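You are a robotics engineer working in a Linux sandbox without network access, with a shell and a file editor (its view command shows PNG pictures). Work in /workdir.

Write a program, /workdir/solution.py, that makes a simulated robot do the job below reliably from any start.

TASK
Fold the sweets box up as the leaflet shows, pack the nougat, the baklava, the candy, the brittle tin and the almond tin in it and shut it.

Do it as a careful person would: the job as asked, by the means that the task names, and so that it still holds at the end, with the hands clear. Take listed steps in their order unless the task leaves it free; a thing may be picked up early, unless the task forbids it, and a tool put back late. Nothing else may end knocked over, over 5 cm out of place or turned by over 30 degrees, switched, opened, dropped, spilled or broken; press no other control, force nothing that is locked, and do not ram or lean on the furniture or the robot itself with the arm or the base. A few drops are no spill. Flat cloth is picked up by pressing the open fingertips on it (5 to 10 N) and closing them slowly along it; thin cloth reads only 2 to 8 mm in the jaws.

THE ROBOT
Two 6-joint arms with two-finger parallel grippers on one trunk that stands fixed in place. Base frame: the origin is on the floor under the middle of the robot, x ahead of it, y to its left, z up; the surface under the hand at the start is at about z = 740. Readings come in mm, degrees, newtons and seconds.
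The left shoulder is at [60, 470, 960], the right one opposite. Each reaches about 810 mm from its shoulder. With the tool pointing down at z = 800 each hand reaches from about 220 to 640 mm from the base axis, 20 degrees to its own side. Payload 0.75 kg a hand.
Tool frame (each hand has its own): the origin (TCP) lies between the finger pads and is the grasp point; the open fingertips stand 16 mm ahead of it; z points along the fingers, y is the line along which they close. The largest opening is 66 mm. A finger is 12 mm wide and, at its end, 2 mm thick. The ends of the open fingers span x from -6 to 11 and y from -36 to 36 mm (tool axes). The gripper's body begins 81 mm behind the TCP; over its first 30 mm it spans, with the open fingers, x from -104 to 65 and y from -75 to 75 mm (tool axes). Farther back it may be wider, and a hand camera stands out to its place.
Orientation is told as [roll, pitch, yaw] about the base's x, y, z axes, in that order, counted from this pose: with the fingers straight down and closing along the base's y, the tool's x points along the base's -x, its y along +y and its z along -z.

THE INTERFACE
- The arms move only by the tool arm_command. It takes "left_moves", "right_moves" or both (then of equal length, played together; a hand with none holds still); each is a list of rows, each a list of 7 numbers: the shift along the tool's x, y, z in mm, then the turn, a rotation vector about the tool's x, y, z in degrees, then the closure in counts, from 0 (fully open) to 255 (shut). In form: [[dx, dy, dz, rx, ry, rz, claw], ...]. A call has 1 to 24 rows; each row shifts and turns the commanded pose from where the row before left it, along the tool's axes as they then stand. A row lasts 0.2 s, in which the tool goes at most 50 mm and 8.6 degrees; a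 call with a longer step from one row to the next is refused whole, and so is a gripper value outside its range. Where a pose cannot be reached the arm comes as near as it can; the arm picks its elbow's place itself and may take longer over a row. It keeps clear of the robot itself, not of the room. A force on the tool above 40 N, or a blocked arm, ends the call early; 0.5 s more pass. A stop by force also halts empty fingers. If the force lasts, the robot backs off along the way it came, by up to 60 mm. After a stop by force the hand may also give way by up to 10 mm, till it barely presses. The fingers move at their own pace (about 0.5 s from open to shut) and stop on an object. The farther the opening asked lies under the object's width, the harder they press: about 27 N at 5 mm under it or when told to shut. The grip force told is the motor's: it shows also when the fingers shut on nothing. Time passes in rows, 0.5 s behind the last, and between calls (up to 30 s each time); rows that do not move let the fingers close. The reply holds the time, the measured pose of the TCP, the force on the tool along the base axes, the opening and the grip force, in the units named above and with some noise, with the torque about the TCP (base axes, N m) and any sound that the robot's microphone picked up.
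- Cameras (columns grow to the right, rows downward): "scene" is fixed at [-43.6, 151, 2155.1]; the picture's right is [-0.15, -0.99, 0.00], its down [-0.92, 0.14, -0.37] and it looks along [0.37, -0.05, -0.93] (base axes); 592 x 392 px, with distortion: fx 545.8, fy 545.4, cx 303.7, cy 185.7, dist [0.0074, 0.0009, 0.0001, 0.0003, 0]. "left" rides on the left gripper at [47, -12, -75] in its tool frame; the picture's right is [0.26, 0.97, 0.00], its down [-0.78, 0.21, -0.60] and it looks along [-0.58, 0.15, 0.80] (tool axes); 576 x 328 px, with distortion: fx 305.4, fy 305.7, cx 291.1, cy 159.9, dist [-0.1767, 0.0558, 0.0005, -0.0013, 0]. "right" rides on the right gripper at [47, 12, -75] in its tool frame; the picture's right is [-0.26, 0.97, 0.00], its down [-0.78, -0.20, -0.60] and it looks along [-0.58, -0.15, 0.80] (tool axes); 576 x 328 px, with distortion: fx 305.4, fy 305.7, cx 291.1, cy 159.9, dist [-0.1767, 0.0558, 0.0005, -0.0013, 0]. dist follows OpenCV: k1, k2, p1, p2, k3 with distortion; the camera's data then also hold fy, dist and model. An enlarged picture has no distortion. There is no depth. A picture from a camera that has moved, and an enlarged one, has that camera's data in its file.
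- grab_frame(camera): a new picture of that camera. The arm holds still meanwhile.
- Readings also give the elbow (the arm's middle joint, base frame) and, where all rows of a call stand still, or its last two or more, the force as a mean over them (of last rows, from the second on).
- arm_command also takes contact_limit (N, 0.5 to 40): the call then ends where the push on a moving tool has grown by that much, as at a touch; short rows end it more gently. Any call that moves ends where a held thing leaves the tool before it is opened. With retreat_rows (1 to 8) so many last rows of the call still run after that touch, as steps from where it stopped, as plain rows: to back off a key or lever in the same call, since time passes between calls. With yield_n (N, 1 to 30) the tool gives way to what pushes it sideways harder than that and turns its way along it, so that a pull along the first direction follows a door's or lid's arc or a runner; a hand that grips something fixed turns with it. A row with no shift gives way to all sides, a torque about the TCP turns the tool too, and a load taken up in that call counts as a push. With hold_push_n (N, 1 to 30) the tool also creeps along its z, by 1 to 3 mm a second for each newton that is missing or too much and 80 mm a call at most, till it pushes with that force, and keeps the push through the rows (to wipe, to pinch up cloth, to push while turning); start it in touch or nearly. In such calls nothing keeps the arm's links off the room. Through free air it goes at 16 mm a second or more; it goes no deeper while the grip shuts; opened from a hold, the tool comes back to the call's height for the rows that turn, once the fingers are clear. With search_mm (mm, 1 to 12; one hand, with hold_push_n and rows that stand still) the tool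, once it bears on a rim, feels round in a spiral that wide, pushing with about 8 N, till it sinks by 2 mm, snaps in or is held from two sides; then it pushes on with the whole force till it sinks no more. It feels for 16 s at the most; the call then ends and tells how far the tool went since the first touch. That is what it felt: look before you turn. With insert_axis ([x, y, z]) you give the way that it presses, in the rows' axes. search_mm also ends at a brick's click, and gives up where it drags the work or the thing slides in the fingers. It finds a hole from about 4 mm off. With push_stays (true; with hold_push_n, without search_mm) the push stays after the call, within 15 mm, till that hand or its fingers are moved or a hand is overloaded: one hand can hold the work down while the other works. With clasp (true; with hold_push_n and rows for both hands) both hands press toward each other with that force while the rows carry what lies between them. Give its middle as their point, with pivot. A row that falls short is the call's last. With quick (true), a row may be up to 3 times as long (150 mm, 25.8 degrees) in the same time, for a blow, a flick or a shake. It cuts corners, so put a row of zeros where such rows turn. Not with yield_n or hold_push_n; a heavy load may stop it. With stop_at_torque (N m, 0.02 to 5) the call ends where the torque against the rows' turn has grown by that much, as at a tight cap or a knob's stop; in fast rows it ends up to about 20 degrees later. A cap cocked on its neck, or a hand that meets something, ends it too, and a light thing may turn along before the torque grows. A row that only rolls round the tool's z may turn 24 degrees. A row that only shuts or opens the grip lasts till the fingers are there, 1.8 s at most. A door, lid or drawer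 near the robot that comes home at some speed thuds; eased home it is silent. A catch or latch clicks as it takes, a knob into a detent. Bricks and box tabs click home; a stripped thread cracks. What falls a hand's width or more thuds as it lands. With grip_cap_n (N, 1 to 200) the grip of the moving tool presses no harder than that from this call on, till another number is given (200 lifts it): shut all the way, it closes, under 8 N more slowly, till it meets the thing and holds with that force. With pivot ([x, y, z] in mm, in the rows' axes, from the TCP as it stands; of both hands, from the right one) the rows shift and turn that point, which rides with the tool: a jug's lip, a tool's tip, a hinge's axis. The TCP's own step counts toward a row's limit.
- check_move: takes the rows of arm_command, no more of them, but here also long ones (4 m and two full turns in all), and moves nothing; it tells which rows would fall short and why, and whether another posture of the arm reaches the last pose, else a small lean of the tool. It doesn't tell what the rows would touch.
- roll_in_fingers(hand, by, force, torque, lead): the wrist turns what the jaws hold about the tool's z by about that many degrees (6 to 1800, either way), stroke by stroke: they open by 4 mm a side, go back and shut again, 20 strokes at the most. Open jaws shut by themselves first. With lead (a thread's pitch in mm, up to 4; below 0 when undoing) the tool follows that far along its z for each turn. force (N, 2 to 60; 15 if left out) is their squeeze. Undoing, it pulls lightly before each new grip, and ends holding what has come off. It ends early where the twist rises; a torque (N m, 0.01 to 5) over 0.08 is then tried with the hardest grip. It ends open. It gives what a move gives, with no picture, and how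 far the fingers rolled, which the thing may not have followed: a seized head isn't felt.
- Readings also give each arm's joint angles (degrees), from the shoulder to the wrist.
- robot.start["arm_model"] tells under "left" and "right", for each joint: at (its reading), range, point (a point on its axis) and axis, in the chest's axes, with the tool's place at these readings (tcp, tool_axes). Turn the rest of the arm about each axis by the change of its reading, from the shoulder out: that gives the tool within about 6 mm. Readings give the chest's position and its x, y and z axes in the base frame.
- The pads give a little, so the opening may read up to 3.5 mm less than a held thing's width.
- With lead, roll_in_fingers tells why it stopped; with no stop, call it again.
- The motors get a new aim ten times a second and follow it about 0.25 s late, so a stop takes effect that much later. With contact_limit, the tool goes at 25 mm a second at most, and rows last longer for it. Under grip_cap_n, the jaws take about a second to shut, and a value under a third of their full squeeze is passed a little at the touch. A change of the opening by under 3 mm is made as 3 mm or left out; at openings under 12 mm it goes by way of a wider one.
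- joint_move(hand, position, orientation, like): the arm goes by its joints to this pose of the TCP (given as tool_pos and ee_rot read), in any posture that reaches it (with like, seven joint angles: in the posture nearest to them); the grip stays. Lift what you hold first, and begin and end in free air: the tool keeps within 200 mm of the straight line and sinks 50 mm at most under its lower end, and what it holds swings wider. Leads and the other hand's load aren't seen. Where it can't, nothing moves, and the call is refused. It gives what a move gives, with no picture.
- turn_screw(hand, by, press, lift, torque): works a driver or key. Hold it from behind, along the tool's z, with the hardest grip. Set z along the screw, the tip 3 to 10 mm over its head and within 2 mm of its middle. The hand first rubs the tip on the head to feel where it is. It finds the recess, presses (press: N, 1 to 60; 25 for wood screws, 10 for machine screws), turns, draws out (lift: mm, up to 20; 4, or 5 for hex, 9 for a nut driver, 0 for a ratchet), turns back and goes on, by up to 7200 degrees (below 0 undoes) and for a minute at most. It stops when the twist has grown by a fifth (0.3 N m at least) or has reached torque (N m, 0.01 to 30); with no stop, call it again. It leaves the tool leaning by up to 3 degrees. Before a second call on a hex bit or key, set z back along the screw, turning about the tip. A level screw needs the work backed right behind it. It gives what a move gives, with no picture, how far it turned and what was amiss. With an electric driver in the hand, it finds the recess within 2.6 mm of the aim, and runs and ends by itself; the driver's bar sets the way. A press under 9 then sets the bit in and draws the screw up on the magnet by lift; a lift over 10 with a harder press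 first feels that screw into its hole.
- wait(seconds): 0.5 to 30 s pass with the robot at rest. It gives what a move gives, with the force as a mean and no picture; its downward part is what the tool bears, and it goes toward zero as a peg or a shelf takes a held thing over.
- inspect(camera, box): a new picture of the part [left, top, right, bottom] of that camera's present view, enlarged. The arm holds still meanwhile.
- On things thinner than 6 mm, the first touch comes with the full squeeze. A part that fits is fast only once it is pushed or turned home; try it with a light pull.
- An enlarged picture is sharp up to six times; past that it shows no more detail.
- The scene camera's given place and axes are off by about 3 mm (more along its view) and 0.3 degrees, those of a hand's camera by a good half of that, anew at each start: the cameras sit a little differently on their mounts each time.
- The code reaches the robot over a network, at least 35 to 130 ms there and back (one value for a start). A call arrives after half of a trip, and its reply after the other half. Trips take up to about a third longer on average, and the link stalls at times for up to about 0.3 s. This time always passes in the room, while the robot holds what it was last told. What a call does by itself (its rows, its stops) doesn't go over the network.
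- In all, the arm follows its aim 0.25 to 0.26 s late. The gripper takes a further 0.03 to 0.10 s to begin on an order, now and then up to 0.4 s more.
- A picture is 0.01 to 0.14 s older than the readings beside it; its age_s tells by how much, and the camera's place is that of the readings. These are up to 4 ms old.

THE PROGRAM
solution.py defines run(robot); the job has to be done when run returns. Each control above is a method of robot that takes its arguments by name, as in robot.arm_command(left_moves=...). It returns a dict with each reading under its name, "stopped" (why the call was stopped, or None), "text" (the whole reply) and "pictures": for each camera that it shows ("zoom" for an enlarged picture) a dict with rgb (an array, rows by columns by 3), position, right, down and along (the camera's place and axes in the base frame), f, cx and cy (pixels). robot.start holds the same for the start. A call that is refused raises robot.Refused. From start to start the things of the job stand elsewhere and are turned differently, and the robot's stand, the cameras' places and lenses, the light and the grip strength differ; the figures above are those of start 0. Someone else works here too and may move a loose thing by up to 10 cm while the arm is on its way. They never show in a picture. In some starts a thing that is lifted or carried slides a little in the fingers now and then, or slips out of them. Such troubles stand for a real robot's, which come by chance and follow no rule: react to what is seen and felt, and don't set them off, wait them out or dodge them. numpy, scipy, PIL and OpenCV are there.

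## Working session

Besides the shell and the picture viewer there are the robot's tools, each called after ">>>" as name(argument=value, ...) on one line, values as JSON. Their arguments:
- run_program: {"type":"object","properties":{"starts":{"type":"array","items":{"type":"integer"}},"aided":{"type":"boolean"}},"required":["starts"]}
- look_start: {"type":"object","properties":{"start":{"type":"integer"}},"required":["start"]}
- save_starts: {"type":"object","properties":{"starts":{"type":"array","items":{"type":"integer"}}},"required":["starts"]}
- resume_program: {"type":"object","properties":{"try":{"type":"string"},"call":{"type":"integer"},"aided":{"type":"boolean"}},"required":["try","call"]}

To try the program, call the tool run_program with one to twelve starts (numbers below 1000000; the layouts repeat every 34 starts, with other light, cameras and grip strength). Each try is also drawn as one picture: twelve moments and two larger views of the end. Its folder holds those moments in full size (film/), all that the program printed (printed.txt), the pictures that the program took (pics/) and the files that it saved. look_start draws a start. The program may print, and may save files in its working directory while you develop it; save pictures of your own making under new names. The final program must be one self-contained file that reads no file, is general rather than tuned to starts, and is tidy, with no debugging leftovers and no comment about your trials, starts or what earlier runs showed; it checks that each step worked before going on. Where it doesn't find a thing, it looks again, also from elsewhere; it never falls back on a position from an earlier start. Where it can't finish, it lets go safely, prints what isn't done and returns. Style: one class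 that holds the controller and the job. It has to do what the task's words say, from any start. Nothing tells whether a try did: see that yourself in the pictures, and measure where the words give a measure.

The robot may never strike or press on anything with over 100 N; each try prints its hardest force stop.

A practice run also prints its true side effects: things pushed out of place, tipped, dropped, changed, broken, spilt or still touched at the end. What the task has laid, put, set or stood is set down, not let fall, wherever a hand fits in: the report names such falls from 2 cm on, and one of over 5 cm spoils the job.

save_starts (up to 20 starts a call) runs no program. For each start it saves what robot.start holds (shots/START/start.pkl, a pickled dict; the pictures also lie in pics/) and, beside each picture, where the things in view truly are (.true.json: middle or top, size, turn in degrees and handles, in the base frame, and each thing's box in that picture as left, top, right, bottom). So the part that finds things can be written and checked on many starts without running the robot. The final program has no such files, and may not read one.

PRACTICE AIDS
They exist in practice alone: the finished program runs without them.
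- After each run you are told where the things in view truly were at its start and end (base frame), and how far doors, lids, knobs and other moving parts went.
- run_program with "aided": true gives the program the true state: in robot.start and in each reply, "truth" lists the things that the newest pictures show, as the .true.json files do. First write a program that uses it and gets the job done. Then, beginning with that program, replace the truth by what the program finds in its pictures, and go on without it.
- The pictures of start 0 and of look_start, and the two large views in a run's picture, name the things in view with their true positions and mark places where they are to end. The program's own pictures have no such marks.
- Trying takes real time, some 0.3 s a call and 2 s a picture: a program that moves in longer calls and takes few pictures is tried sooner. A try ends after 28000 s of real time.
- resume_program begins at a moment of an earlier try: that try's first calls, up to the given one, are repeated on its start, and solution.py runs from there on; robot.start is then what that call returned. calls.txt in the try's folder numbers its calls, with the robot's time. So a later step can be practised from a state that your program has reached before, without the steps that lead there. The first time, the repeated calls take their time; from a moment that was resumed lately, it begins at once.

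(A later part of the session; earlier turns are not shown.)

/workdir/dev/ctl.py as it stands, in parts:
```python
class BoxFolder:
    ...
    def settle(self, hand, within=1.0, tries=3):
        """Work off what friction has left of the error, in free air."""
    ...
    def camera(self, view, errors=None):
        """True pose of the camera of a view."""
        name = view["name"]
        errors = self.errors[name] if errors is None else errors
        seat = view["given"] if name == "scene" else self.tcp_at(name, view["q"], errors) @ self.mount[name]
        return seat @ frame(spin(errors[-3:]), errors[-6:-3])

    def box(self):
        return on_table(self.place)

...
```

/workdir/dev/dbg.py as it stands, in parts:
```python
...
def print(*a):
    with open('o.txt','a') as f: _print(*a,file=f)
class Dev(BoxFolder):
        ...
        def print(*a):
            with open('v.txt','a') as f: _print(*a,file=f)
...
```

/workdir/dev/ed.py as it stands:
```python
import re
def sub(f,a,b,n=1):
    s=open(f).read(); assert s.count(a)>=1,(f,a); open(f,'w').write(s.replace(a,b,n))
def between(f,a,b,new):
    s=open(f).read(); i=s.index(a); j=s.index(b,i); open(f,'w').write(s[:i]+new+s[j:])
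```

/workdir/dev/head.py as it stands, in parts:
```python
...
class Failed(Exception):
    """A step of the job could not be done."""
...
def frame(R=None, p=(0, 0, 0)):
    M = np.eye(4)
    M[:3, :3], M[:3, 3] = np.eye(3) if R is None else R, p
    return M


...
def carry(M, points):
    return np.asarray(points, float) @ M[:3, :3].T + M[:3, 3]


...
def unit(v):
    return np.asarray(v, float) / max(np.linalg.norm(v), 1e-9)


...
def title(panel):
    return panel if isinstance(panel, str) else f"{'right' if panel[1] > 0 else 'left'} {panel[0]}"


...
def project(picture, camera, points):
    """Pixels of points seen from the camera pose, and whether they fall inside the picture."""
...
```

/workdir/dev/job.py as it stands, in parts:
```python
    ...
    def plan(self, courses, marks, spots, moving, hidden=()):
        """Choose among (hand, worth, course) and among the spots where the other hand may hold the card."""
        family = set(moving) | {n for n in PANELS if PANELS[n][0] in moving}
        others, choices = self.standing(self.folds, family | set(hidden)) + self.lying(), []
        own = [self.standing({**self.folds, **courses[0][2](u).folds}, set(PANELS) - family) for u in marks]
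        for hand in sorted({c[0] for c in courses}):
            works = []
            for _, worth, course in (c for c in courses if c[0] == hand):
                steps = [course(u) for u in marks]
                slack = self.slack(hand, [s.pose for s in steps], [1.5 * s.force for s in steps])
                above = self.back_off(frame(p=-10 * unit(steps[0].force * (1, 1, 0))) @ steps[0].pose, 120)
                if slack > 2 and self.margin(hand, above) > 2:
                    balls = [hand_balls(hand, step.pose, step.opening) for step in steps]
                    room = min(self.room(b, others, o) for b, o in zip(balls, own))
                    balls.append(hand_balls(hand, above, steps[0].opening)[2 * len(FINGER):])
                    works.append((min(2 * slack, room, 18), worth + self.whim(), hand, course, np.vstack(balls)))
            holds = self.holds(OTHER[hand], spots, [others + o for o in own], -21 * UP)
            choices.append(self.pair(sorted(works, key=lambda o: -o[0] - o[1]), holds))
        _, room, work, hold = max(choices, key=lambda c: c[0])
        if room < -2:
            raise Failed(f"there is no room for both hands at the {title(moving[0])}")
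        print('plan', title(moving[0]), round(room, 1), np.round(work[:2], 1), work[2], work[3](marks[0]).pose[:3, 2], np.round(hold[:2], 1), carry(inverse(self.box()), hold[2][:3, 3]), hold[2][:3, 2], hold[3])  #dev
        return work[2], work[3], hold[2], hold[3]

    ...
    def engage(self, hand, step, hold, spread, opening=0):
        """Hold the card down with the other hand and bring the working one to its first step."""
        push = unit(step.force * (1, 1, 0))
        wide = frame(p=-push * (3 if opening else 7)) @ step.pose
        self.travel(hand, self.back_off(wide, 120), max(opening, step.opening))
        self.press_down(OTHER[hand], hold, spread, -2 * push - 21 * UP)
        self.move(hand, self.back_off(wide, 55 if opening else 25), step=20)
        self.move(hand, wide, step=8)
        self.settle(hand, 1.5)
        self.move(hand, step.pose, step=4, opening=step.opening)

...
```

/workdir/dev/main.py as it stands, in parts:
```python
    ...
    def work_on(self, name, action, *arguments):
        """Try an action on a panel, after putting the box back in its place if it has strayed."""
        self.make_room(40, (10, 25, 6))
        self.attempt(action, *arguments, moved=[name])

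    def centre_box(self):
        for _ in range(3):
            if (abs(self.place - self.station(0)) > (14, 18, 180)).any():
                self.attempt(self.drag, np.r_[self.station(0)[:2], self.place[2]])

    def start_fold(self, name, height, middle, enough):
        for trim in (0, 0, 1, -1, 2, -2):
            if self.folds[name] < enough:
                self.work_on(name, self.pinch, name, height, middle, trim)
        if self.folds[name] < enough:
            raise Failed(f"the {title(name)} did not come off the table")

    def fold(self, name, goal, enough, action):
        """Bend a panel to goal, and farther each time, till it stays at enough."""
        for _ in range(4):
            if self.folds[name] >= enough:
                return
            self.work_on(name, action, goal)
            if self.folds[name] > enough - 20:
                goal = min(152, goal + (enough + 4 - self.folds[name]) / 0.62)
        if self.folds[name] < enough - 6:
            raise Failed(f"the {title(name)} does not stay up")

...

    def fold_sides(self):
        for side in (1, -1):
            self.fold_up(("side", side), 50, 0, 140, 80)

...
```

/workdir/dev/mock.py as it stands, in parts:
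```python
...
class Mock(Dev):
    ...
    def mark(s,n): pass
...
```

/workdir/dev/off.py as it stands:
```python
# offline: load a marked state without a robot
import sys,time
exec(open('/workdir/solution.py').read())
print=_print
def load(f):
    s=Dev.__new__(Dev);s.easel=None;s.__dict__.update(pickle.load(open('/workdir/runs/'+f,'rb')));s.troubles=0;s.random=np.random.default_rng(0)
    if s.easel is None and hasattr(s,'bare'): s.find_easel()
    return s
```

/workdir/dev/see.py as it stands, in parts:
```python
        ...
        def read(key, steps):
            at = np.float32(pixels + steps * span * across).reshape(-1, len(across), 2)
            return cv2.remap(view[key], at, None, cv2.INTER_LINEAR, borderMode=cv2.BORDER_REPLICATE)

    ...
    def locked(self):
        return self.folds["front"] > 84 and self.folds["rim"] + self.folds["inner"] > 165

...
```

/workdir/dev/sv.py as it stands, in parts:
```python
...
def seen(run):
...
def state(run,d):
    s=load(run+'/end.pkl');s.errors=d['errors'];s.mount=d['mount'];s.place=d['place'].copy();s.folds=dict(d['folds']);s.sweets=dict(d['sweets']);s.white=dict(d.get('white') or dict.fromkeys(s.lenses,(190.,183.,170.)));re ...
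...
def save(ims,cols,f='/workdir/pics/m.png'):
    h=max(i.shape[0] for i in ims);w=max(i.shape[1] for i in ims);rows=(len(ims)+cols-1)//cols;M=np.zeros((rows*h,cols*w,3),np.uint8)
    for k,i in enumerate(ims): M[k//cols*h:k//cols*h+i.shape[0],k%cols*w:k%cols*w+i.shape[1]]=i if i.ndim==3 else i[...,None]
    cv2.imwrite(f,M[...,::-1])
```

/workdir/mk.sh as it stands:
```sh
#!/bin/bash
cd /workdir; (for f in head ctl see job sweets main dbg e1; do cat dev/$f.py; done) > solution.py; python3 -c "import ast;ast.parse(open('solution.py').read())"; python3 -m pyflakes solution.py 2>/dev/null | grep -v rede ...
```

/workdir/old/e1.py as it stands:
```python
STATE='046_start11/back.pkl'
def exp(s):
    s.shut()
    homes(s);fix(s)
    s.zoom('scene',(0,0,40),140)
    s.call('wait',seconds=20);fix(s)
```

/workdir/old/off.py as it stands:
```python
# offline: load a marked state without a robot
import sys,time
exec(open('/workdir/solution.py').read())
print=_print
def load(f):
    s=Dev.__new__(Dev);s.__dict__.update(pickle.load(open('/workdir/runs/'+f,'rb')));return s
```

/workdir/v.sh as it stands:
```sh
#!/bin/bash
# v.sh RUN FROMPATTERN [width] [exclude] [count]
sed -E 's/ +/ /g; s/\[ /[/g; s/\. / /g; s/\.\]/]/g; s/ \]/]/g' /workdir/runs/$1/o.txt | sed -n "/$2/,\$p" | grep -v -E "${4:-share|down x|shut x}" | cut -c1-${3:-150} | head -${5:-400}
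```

```bash
cd /workdir; ./v.sh 059_start11 'MARK left_wing' 150 'share' 50 | sed -E 's/ (side|bear|fear|wing|rim|inner|front)[-+]?=[-0-9.()]+//g'
```

```text
MARK left_wing call 676 t 1134.9 real 1328
pinch flap ('left', 0, 0, 1) 16.6
682 down x -4.2 tip [1.1 313.8 2] e [-0.2 0.4 0] F [3.7 -3.2 18.9] w 50.4 | 401 -65 742 3.0 front
683 shut x 0.3 z 3.5 p 24 g 15.4 tip [1 315.5 2] e [1 4.2 -0.2] F [-1.9 9.3 25.5] w 45.4 | 401 -62 742 3.0 flap=0.8 b
684 roll 38.6 tip [0.8 311.4 16.8] e [0.8 0.9 -0.9] F [1.3 5.3 19.2] w 38.9 | 402 -63 742 3.0 flap=42.8 ri
 flat 0.54 233 [2 0 1.5]
698 SEE [402 -63.7 4.1] err [0.1 -0.3 0] flap=21(21)
plan flap 4.6 [15.8 7] left [0 -0.5 -0.9] [4.6 -7.1] [0.3 186.2 5.6] [0 0.6 -0.8] 66.0
715 got 34 off 9.4 gain 1.44 tip [-10.5 312 25.8] e [4.5 8.2 1.7] F [-6.2 21.6 3.8] w 36.5 | 405 -68 741 3.0 flap=22.1
716 dwelt tip [-8.6 309.2 28.9] e [6.4 5.4 4.9] F [-5.8 20.6 6.1] w 36.3 | 406 -69 742 3.0 flap=27.2 side-
729 SEE [406 -68.8 3.3] err [0.4 -0.4 0] flap=15(15)
plan flap 4.7 [16.6 7] left [0 -0.5 -0.9] [4.7 -7.1] [0.2 186.2 5.6] [0 0.6 -0.8] 66.0
751 got 134 off 2.2 gain 0.40 tip [-15.6 261.1 26.1] e [-0.6 -3.4 0.2] F [-1.7 2.3 1.2] w 22.1 | 405 -69 742 3.0 flap=8.8 bear-=
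752 dwelt tip [-15.3 259.4 26] e [-0.3 -5.1 0.1] F [-1.6 1.2 0.2] w 22.1 | 405 -69 742 3.0 flap=8.8 side-=
765 SEE [405.6 -69.1 3.3] err [0.6 -0.3 -0] flap=8(9)
plan flap 5.0 [16.6 7] left [0 -0.5 -0.9] [5 -7.1] [0.2 186.2 5.6] [0 0.6 -0.8] 66.0
782 got 8 off 6.0 gain 2.92 tip [-11.6 315.2 12.9] e [3.4 6 0.5] F [-6 20.3 2.4] w 38.4 | 406 -72 742 3.0 flap=0.9 be
783 dwelt tip [-10.5 313.3 13.4] e [4.5 4.1 0.9] F [-5.3 20.8 3.1] w 38.4 | 407 -73 742 3.0 flap=1.5 side-
796 SEE [407.7 -73.1 2.9] err [-0.1 -0.1 -0.1] flap=8(8)
plan flap 6.0 [18 7] left [0 -0.5 -0.9] [6 -7.1] [3.3 184.2 5.6] [0.5 0.3 -0.8] 66.0
812 got 8 off 6.2 gain 2.92 tip [19.5 314.8 13.7] e [4.5 5.5 1.3] F [-3.7 18.3 1] w 38.2 | 406 -76 742 2.0 flap=5.7 b
813 dwelt tip [21 313.2 14.6] e [6 3.9 2.2] F [-2.4 18.8 1.2] w 38.2 | 405 -78 742 2.0 flap=6.8
826 SEE [405.9 -76.8 1.8] err [0.1 0.1 -0.2] flap=8(8)
Stopped, because the flap does not stay up Not done: the back wall and the lid, packing, shutting.
MARK end call 830 t 1447.3 real 1656
```

```bash
cd /workdir; python3 dev/tc.py 059_start11 699 716 all | cut -c1-170; python3 dev/tc.py 059_start11 736 745 | cut -c1-170; python3 dev/tc.py 059_start11 773 782 | cut -c1-170
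```

```text
699 arm_ L16 [-17 344 130] z[0 -5 -9] F[2 0 -0] w36 R0 [21 -265 232] z[-1 4 -9] F[-2 1 -1] w66 | 402 -63 741 4 t0    
700 arm_ L0 [-18 345 130] z[-0 -5 -9] F[1 -1 -0] w36 R24 [25 117 111] z[0 5 -8] F[-4 -5 0] w66 | 402 -63 741 4 t0    
701 arm_ L0 [-18 344 130] z[-0 -5 -9] F[2 0 -2] w36 R4 [-3 165 68] z[0 6 -8] F[-1 -1 1] w66 | 402 -63 741 4 t0    
702 arm_ L0 [-18 344 130] z[-0 -5 -9] F[1 -0 -0] w36 R5 [0 186 14] z[0 6 -8] F[-5 -6 1] w66 | 402 -63 741 4 t0    
703 arm_ L0 [-18 344 130] z[-0 -5 -9] F[2 0 0] w36 R1 [1 186 13] z[0 6 -8] F[-5 -6 2] w66 | 402 -63 741 4 t0    
704 arm_ L0 [-18 344 130] z[0 -5 -9] F[1 -0 -2] w36 R1 [0 187 13] z[0 6 -8] F[-3 -5 2] w66 | 402 -63 741 4 t0    
705 arm_ L0 [-18 344 130] z[0 -5 -9] F[1 -1 -1] w36 R1 [-1 186 10] z[0 6 -8] F[-5 -6 2] w66 | 402 -63 741 4 t0    
706 arm_ L0 [-19 344 130] z[0 -5 -9] F[2 0 -0] w36 R3 [0 186 6] z[0 6 -8] F[-5 -7 11] w66 | 402 -63 741 4 t0    
707 arm_ L0 [-19 344 130] z[0 -5 -9] F[1 -0 -0] w36 R3 [1 187 6] z[0 6 -8] F[2 1 19] w66 | 402 -63 742 4 t0    
708 arm_ L5 [-18 321 38] z[-0 -5 -9] F[-1 1 1] w36 R0 [1 187 6] z[0 6 -8] F[1 1 20] w66 | 402 -63 742 4 t0    
709 arm_ L4 [-16 320 11] z[-0 -5 -9] F[-3 7 4] w37 R0 [1 187 6] z[0 6 -8] F[1 0 19] w66 | 402 -63 742 4 t0 flap=2   
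710 arm_ L1 [-16 320 11] z[-0 -5 -9] F[-3 7 3] w37 R0 [1 187 6] z[0 6 -8] F[1 0 20] w66 | 402 -63 742 4 t0 flap=2   
711 arm_ L1 [-16 320 12] z[-0 -5 -9] F[-1 7 0] w37 R0 [1 187 6] z[0 6 -8] F[0 0 20] w66 | 402 -63 742 4 t0 flap=2   
712 arm_ L1 [-16 319 12] z[-0 -5 -9] F[-3 11 -0] w37 R0 [1 187 6] z[0 6 -8] F[0 -3 21] w66 | 402 -63 742 4 t0 flap=3   
713 arm_ L2 [-15 319 10] z[0 -5 -9] F[-9 16 6] w38 R0 [1 186 6] z[0 6 -8] F[-0 -3 22] w66 | 402 -64 742 4 t0 flap=0   
714 arm_ L2 [-12 314 20] z[0 -5 -9] F[-6 20 1] w37 R0 [4 183 6] z[0 6 -8] F[-1 -6 24] w66 | 404 -67 742 4 t0 flap=15   
715 arm_ L2 [-11 312 26] z[0 -5 -9] F[-6 22 4] w36 R0 [5 182 6] z[0 6 -8] F[-2 -7 26] w66 | 405 -68 741 3 t0    
716 wait L0 [-9 309 29] z[0 -5 -9] F[-6 21 6] w36 R0 [6 180 6] z[0 6 -8] F[-3 -8 25] w66 | 406 -69 742 3 t0 flap=27   
736 arm_ R1 [-1 184 7] z[0 6 -8] F[6 6 -2] w66 | 406 -68 741 3 t0    
737 arm_ R3 [0 187 7] z[0 6 -8] F[-0 -1 6] w66 | 406 -68 742 3 t0    
738 arm_ R3 [0 187 6] z[0 6 -8] F[4 4 17] w66 | 406 -68 742 3 t0    
739 arm_ R1 [0 188 6] z[0 6 -8] F[5 5 20] w66 | 406 -68 742 3 t0    
740 arm_ L5 [-14 315 40] z[0 -5 -9] F[-2 1 1] w36 | 406 -68 742 3 t0    
741 arm_ L4 [-13 310 16] z[0 -5 -9] F[-2 2 3] w36 | 406 -68 742 3 t0 flap=5   
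742 arm_ L1 [-15 311 16] z[-0 -5 -9] F[1 -2 2] w36 | 406 -68 742 3 t0 flap=4   
743 arm_ L1 [-16 313 14] z[-0 -5 -9] F[1 -2 1] w36 | 405 -68 742 3 t0 flap=2   
744 arm_ L1 [-16 314 13] z[-0 -5 -9] F[1 -2 3] w36 | 405 -69 742 3 t0 flap=0   
745 arm_ L2 [-15 312 13] z[0 -5 -9] F[-5 3 6] w36 | 405 -69 742 3 t0 flap=0   
773 arm_ R3 [1 187 7] z[0 6 -8] F[-1 -1 8] w66 | 405 -69 742 3 t0    
774 arm_ R3 [1 187 6] z[0 6 -8] F[2 2 16] w66 | 405 -69 742 3 t0    
775 arm_ R1 [1 187 6] z[0 6 -8] F[4 4 21] w66 | 405 -69 742 3 t0    
776 arm_ L5 [-15 325 36] z[-0 -5 -9] F[-1 2 2] w36 | 405 -69 742 3 t0    
777 arm_ L4 [-14 319 12] z[-0 -5 -9] F[-3 4 3] w36 | 405 -69 742 3 t0 flap=1   
778 arm_ L2 [-14 319 12] z[0 -5 -9] F[-6 9 8] w37 | 405 -69 742 3 t0 flap=-0   
779 arm_ L2 [-13 318 12] z[0 -5 -9] F[-7 16 9] w38 | 405 -69 742 3 t0 flap=-0   
780 arm_ L2 [-12 317 12] z[0 -5 -9] F[-8 17 5] w38 | 405 -70 742 3 t0 flap=0   
781 arm_ L2 [-12 316 12] z[0 -5 -9] F[-6 18 4] w38 | 405 -71 742 3 t0 flap=0   
782 arm_ L2 [-12 315 13] z[0 -5 -9] F[-6 20 2] w38 | 406 -72 742 3 t0 flap=1   
```

```bash
cd /workdir; python3 - <<'E'
exec(open('dev/ed.py').read())
f='dev/job.py'
sub(f,'frame(p=-10 * unit(steps[0].force','frame(p=-14 * unit(steps[0].force')
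sub(f,'(3 if opening else 7)','(3 if opening else 13)')
sub(f,'''55 if opening else 25), step=20)
''','''55 if opening else 25), step=20)
        self.settle(hand, 2)
''')
f='dev/main.py'
between(f,'    def fold(self','    def fold_sides','''    def fold(self, name, goal, enough, action, start=lambda: None):
        """Bend a panel to goal, and farther each time, till it stays at enough."""
        for _ in range(6):
            if self.folds[name] >= enough:
                return
            start()
            self.work_on(name, action, goal)
            if self.folds[name] > enough - 20:
                goal = min(152, goal + (enough + 4 - self.folds[name]) / 0.62)
        if self.folds[name] < enough - 6:
            raise Failed(f"the {title(name)} does not stay up")

    def fold_up(self, name, height, middle, goal, enough):
        self.fold(name, goal, enough, partial(self.bend, name, height, middle),
                  partial(self.start_fold, name, height, middle, 16))
        self.mark(title(name).replace(' ', '_'))

''')
sub(f,'''        for _ in range(3):
            if not self.locked():
                self.work_on("front", self.roll_over)
''','''        for _ in range(4):
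            if self.folds["front"] < 10:
                self.start_fold("inner", 49, 0, 10)
            if not self.locked():
                self.work_on("front", self.roll_over)
''')
sub(f,'for trim in (0, 0, 1, -1, 2, -2):','for trim in (0, 0, 1, -1, 2, -2, 0, 1):')
E
./mk.sh; for k in 36 13; do grep -B3 -A3 -E "Trouble: the" runs/059_start$k/o.txt | sed -E 's/ +/ /g; s/\[ /[/g; s/\. / /g; s/\.\]/]/g; s/\|.*//' | grep -v share | cut -c1-120; done; for k in 10 13 9; do grep -B3 "Trouble: stop" runs/059_start$k/o.txt | sed -E 's/ +/ /g; s/\|.*//' | cut -c1-120; done
```

```text
775 SWEET nougat [324.1 375.6 89.9] 0.8 true [328.0, 375.0, 750.0, -90.0, 0]
781 grip 7.1 tip [-83.4 378.5 7.7] e [0.2 0.4 0.7] F [1.7 -0.7 0.6] w 54.5 
 resumed 782
Trouble: the nougat slipped out
797 SEE [388.9 -6.5 -2.9] err [-4.1 0.6 -0.1] rim=80(75) inner=99(104) flap=79(78)
800 SWEET nougat [325.8 374.8 85.2] 0.8 true [329.0, 374.0, 750.0, -94.0, 0]
--
803 SWEET nougat [325.8 374.5 86.1] 0.8 true [329.0, 374.0, 750.0, -94.0, 0]
809 grip 7.4 tip [-78.7 376 8.5] e [3.5 -1.3 1.5] F [1.9 -0.3 -0.4] w 54.5 
 resumed 811
Trouble: the nougat slipped out
825 SEE [388.6 -6.2 -3 ] err [-4.3 0.9 -0.2] rim=80(75) inner=99(104)
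828 SWEET nougat [325.3 374.8 86 ] 0.8 true [328.0, 374.0, 750.0, -94.0, 0]
--
970 SWEET almond tin [507.5 -445.5 3.3] 0.4 true [511.0, -445.0, 750.0, -58.0, 0]
976 grip 7.6 tip [143.3 -432.1 8.2] e [3.3 0.2 1.2] F [-1.4 -0.7 0.4] w 49.0 
 resumed 977
Trouble: the almond tin slipped out
992 SEE [389.2 -7 -2.9] err [-3.8 0.3 -0.3] rim=80(75) inner=99(104)
996 SWEET almond tin [506.9 -445.3 16.9] 0.2 true [511.0, -445.0, 750.0, -63.0, 0]
101 SWEET nougat [391.8 340.9 157.1] 0.8 true [393.0, 342.0, 750.0, 157.0, 0]
transfer nougat 20.2 [0 0 -1] [0 0 -1]
104 SWEET nougat [452.7 286.4 -26 ] 0.9 true [453.0, 288.0, 750.0, 154.0, 0]
Trouble: the nougat is not where it was
115 SEE [437.3 -18.1 33.8] err [-1.7 -0.6 -0.1] 
118 SWEET nougat [450.8 287.6 -26 ] 0.9 true [453.0, 288.0, 750.0, 154.0, 0]
--
921 SWEET baklava [499.8 350.3 89.7] 0.8 true [501.0, 351.0, 750.0, 89.0, 0]
926 grip 4.5 tip [114.3 356 6.4] e [-1.4 0.2 -0.6] F [2.2 -1.3 -0.2] w 49.6 
 resumed 928
Trouble: the baklava slipped out
942 SEE [392.5 -8 1.3] err [-2.5 -1 -0.1] rim=80(75) inner=99(104) bear-=88(84) wing-=82(88)
945 SWEET baklava [501.4 349 92.2] 0.7 true [503.0, 349.0, 750.0, 93.0, 0]
pinch left side ('right', 0, 0, -1) 16.4
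218 down x -3.4 tip [-110. 0.1 1.3] e [-0.1 -0.1 -0.4] F [ 3.2 1. 18.9] w 58.9 
219 shut x -2.4 z 2.8 p 24 g 13.4 tip [-108. -0.1 1.5] e [-0.4 -0.1 -0.1] F [-5.5 -2. 23.8] w 52.8 
Trouble: stopped in row 9 (right hand): the force on the tool passed its limit at 40 N (the readings are from after the 
pinch left side ('right', -25, 0, -1) 14.9
328 down x -3.6 tip [-109.9 -25.9 1.7] e [-0. -0.2 -0.2] F [ 1.1 0.3 18. ] w 58.6 
329 shut x -1.3 z 3.0 p 21 g 15.3 tip [-108.4 -25.9 1.7] e [-1.1 -0.9 -0. ] F [-8.7 -4.7 23.4] w 51.5 
Trouble: stopped in row 9 (right hand): the force on the tool passed its limit at 40 N (the readings are from after the 
pinch right side ('right', -25, 10, -1) 7.3
246 down x -3.6 tip [109.1 -26.3 2. ] e [ 0. -0.3 -0.1] F [-2.2 -2.2 19.9] w 57.7 
247 shut x -1.5 z 2.6 p 24 g 14.2 tip [107.7 -26.6 2.1] e [ 1.1 -1.6 0. ] F [ 8.3 2.5 17.5] w 50.5 
Trouble: stopped in row 5 (right hand): the force on the tool passed its limit at 40 N (the readings are from after the 
```

```bash
cd /workdir; cat > /tmp/e.py <<'E'
exec(open('/workdir/dev/sv.py').read())
ims=[]
for k in (36,35,7):
    d=[d for d in seen(f'059_start{k}') if d['kind']=='box'][-1]
    s=state(f'059_start{k}',d);print(k,{n:round(float(d['mine'][1][n]),1) for n in ('back','lid','flap',('wing',1),('wing',-1))})
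    for v in d['views']:
        px=project(v,s.camera(v),carry(s.box(),(0,0,25)))[0].astype(int);a=np.maximum(px-(130,110),0)
        ims.append(cv2.resize(v['rgb'][a[1]:a[1]+220,a[0]:a[0]+260],None,fx=1.5,fy=1.5,interpolation=cv2.INTER_CUBIC))
save(ims,4)
E
python3 /tmp/e.py; for k in runs/059_*; do grep -E "^[0-9]+ (down tip|off )|SEE" $k/o.txt | tail -2 | sed -E 's/ +/ /g; s/ (side|bear|fear|rim|inner|front)[-+]?=[-0-9.()]+//g' | cut -c1-150; done
```

```text
36 {'back': 88.7, 'lid': 93.8, 'flap': 69.6, ('wing', 1): 86.8, ('wing', -1): 83.6}
35 {'back': 85.4, 'lid': 90.8, 'flap': 110.4, ('wing', 1): 88.2, ('wing', -1): 84.0}
7 {'back': 86.9, 'lid': 94.1, 'flap': 87.5, ('wing', 1): 90.0, ('wing', -1): 83.4}
1171 down tip [ 1.7 -10.4 54.4] e [ 1.7 0.8 -1.7] F [ 2.4 -1.1 6.7] w 0.0 | 411 -15 741 -1.0 lid=92.1 wing-=88.4 flap=88.2 wing+=95.3 back=90.3
1182 SEE [408.1 -17.1 -1. ] err [-3.2 -2.1 -0.1] back=89 flap=70(88)
796 SEE [407.7 -73.1 2.9] err [-0.1 -0.1 -0.1] flap=8(8)
826 SEE [405.9 -76.8 1.8] err [ 0.1 0.1 -0.2] flap=8(8)
1040 down tip [ 0.7 -11.3 54. ] e [ 0.7 -0.1 -2.1] F [ 0.7 -1.2 3.9] w 0.0 | 393 -11 741 0.0 lid=92.6 flap=87.6 wing-=88.7 wing+=94.7 back=89.8
1051 SEE [392.8 -11.6 0.2] err [-0.2 -0.8 -0.3] back=88 wing-=84(89)
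1156 down tip [ 1.5 -11. 53.7] e [ 1.5 0.2 -2.4] F [-0. -1.1 5.4] w 0.0 | 398 -10 741 1.0 lid=92.1 flap=88.2 wing-=88.4 wing+=89.7 back=90.3
1167 SEE [396. -10.5 1.2] err [-1.8 -0.7 0.2] back=89 flap=71(88) wing-=83(88)
1053 down tip [-0.2 -9.1 54. ] e [-0.2 2.1 -2.1] F [ 1.2 -2.3 4.9] w 0.0 | 398 -10 741 1.0 lid=92.0 flap=88.3 wing-=90.4 wing+=90.5 back=90.4
1064 SEE [392.5 -8.7 0.1] err [-5.4 0.9 -0.4] back=85 flap=110(88) wing-=84(90)
1106 down tip [ 0.5 -11.2 53.8] e [ 0.5 -0. -2.3] F [ 1.3 -2.2 6.5] w 0.0 | 397 -12 741 -3.0 lid=92.1 wing-=89.6 flap=88.2 back=90.3 wing+=88.3
1117 SEE [393. -11. -3.] err [-3.8 0.8 0.1] back=89 flap=70(88) wing-=84(90)
987 down tip [ 2. -9.1 53.4] e [ 2. 2.1 -2.7] F [ 0.7 -1.3 3.5] w 0.0 | 390 -11 741 2.0 lid=92.6 wing+=91.1 flap=87.6 wing-=89.2 back=89.8
998 SEE [388.9 -12.1 2. ] err [-1.1 -1.1 -0.2] back=86 lid=95(92) wing-=83(89)
1233 down tip [-3.1 -9.8 53.9] e [-3.1 1.4 -2.2] F [ 1.7 -0.2 4.9] w 0.0 | 388 -17 741 -1.0 lid=92.8 wing-=87.9 back=89.6 flap=87.4 wing+=92.1
1244 SEE [388.6 -15.8 -1.2] err [ 0.6 1. -0.3] back=87 wing-=83(88)
1003 down tip [-0.1 -8.4 54.7] e [-0.1 2.8 -1.4] F [ 0.5 -0.8 7.7] w 0.0 | 392 -10 741 -1.0 lid=92.1 wing-=90.6 back=90.3 flap=88.2 wing+=90.2
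1014 SEE [391.2 -13.2 -0.9] err [-0.8 -3.1 -0.2] back=88 wing-=84(91)
1102 down tip [ 0.5 -10.3 54.1] e [ 0.5 0.9 -2. ] F [ 1.8 -1.9 5.5] w 0.0 | 392 -14 741 -2.0 lid=92.1 wing-=90.0 flap=88.2 wing+=91.6 back=90.3
1113 SEE [391.9 -12.4 -2.3] err [0. 1.4 0.1] back=88 flap=69(88) wing-=84(90)
```

View /workdir/pics/m.png

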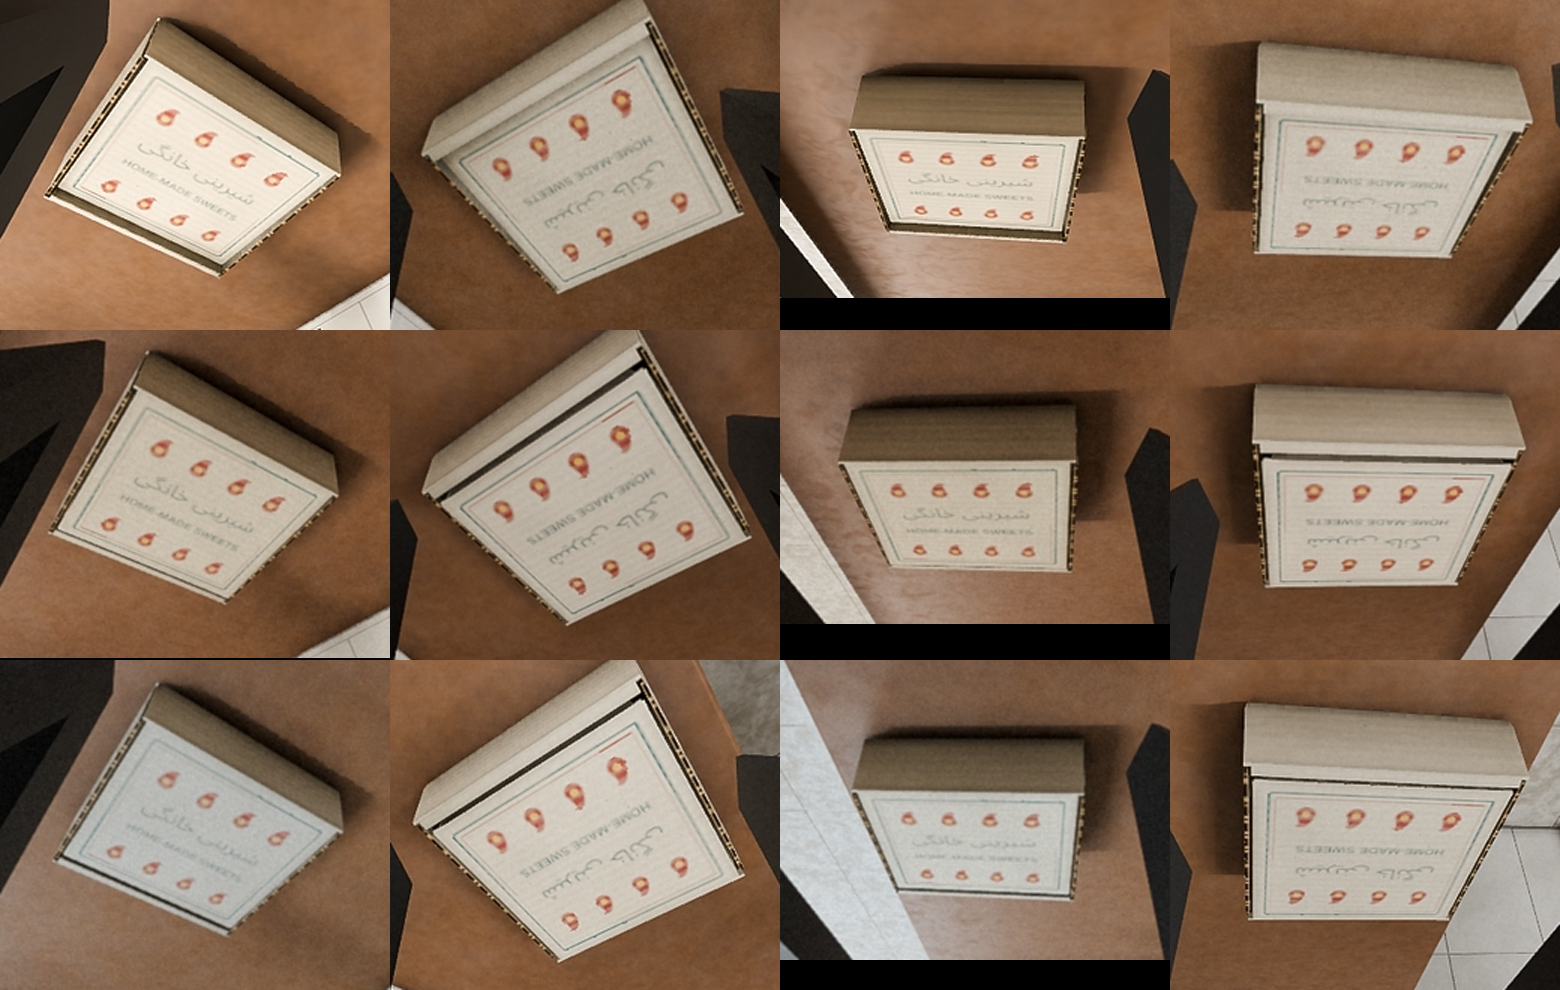

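```bash
cd /workdir; ls; wc -l dev/*.py; cat mk.sh; cat dev/e1.py
```

```text
dev
last.sh
mk.sh
old
pics
runs
shots
solution.py
start0
v.sh
    30 dev/base.py
    19 dev/cal2.py
   488 dev/ctl.py
    91 dev/dbg.py
     2 dev/e1.py
     5 dev/ed.py
    66 dev/fit1.py
    33 dev/fit2.py
    34 dev/fit3.py
   347 dev/head.py
    15 dev/hm.py
   563 dev/job.py
    68 dev/kin.py
     7 dev/lg.py
   159 dev/main.py
    41 dev/mock.py
    13 dev/mont.py
     8 dev/off.py
    11 dev/pin.py
    15 dev/pin2.py
    12 dev/piv.py
    18 dev/rect.py
    18 dev/rect2.py
   227 dev/see.py
    22 dev/st.py
     9 dev/stops.py
    27 dev/sv.py
   239 dev/sweets.py
    11 dev/t1.py
    17 dev/tc.py
    17 dev/top.py
    13 dev/top2.py
    20 dev/tq.py
    32 dev/tq2.py
    22 dev/tq3.py
    10 dev/tr.py
    26 dev/vt.py
  2755 total
#!/bin/bash
cd /workdir; (for f in head ctl see job sweets main dbg e1; do cat dev/$f.py; done) > solution.py; python3 -c "import ast;ast.parse(open('solution.py').read())"; python3 -m pyflakes solution.py 2>/dev/null | grep -v redefin
STATE=None;TRUTH=False
def exp(s): s.work()
```

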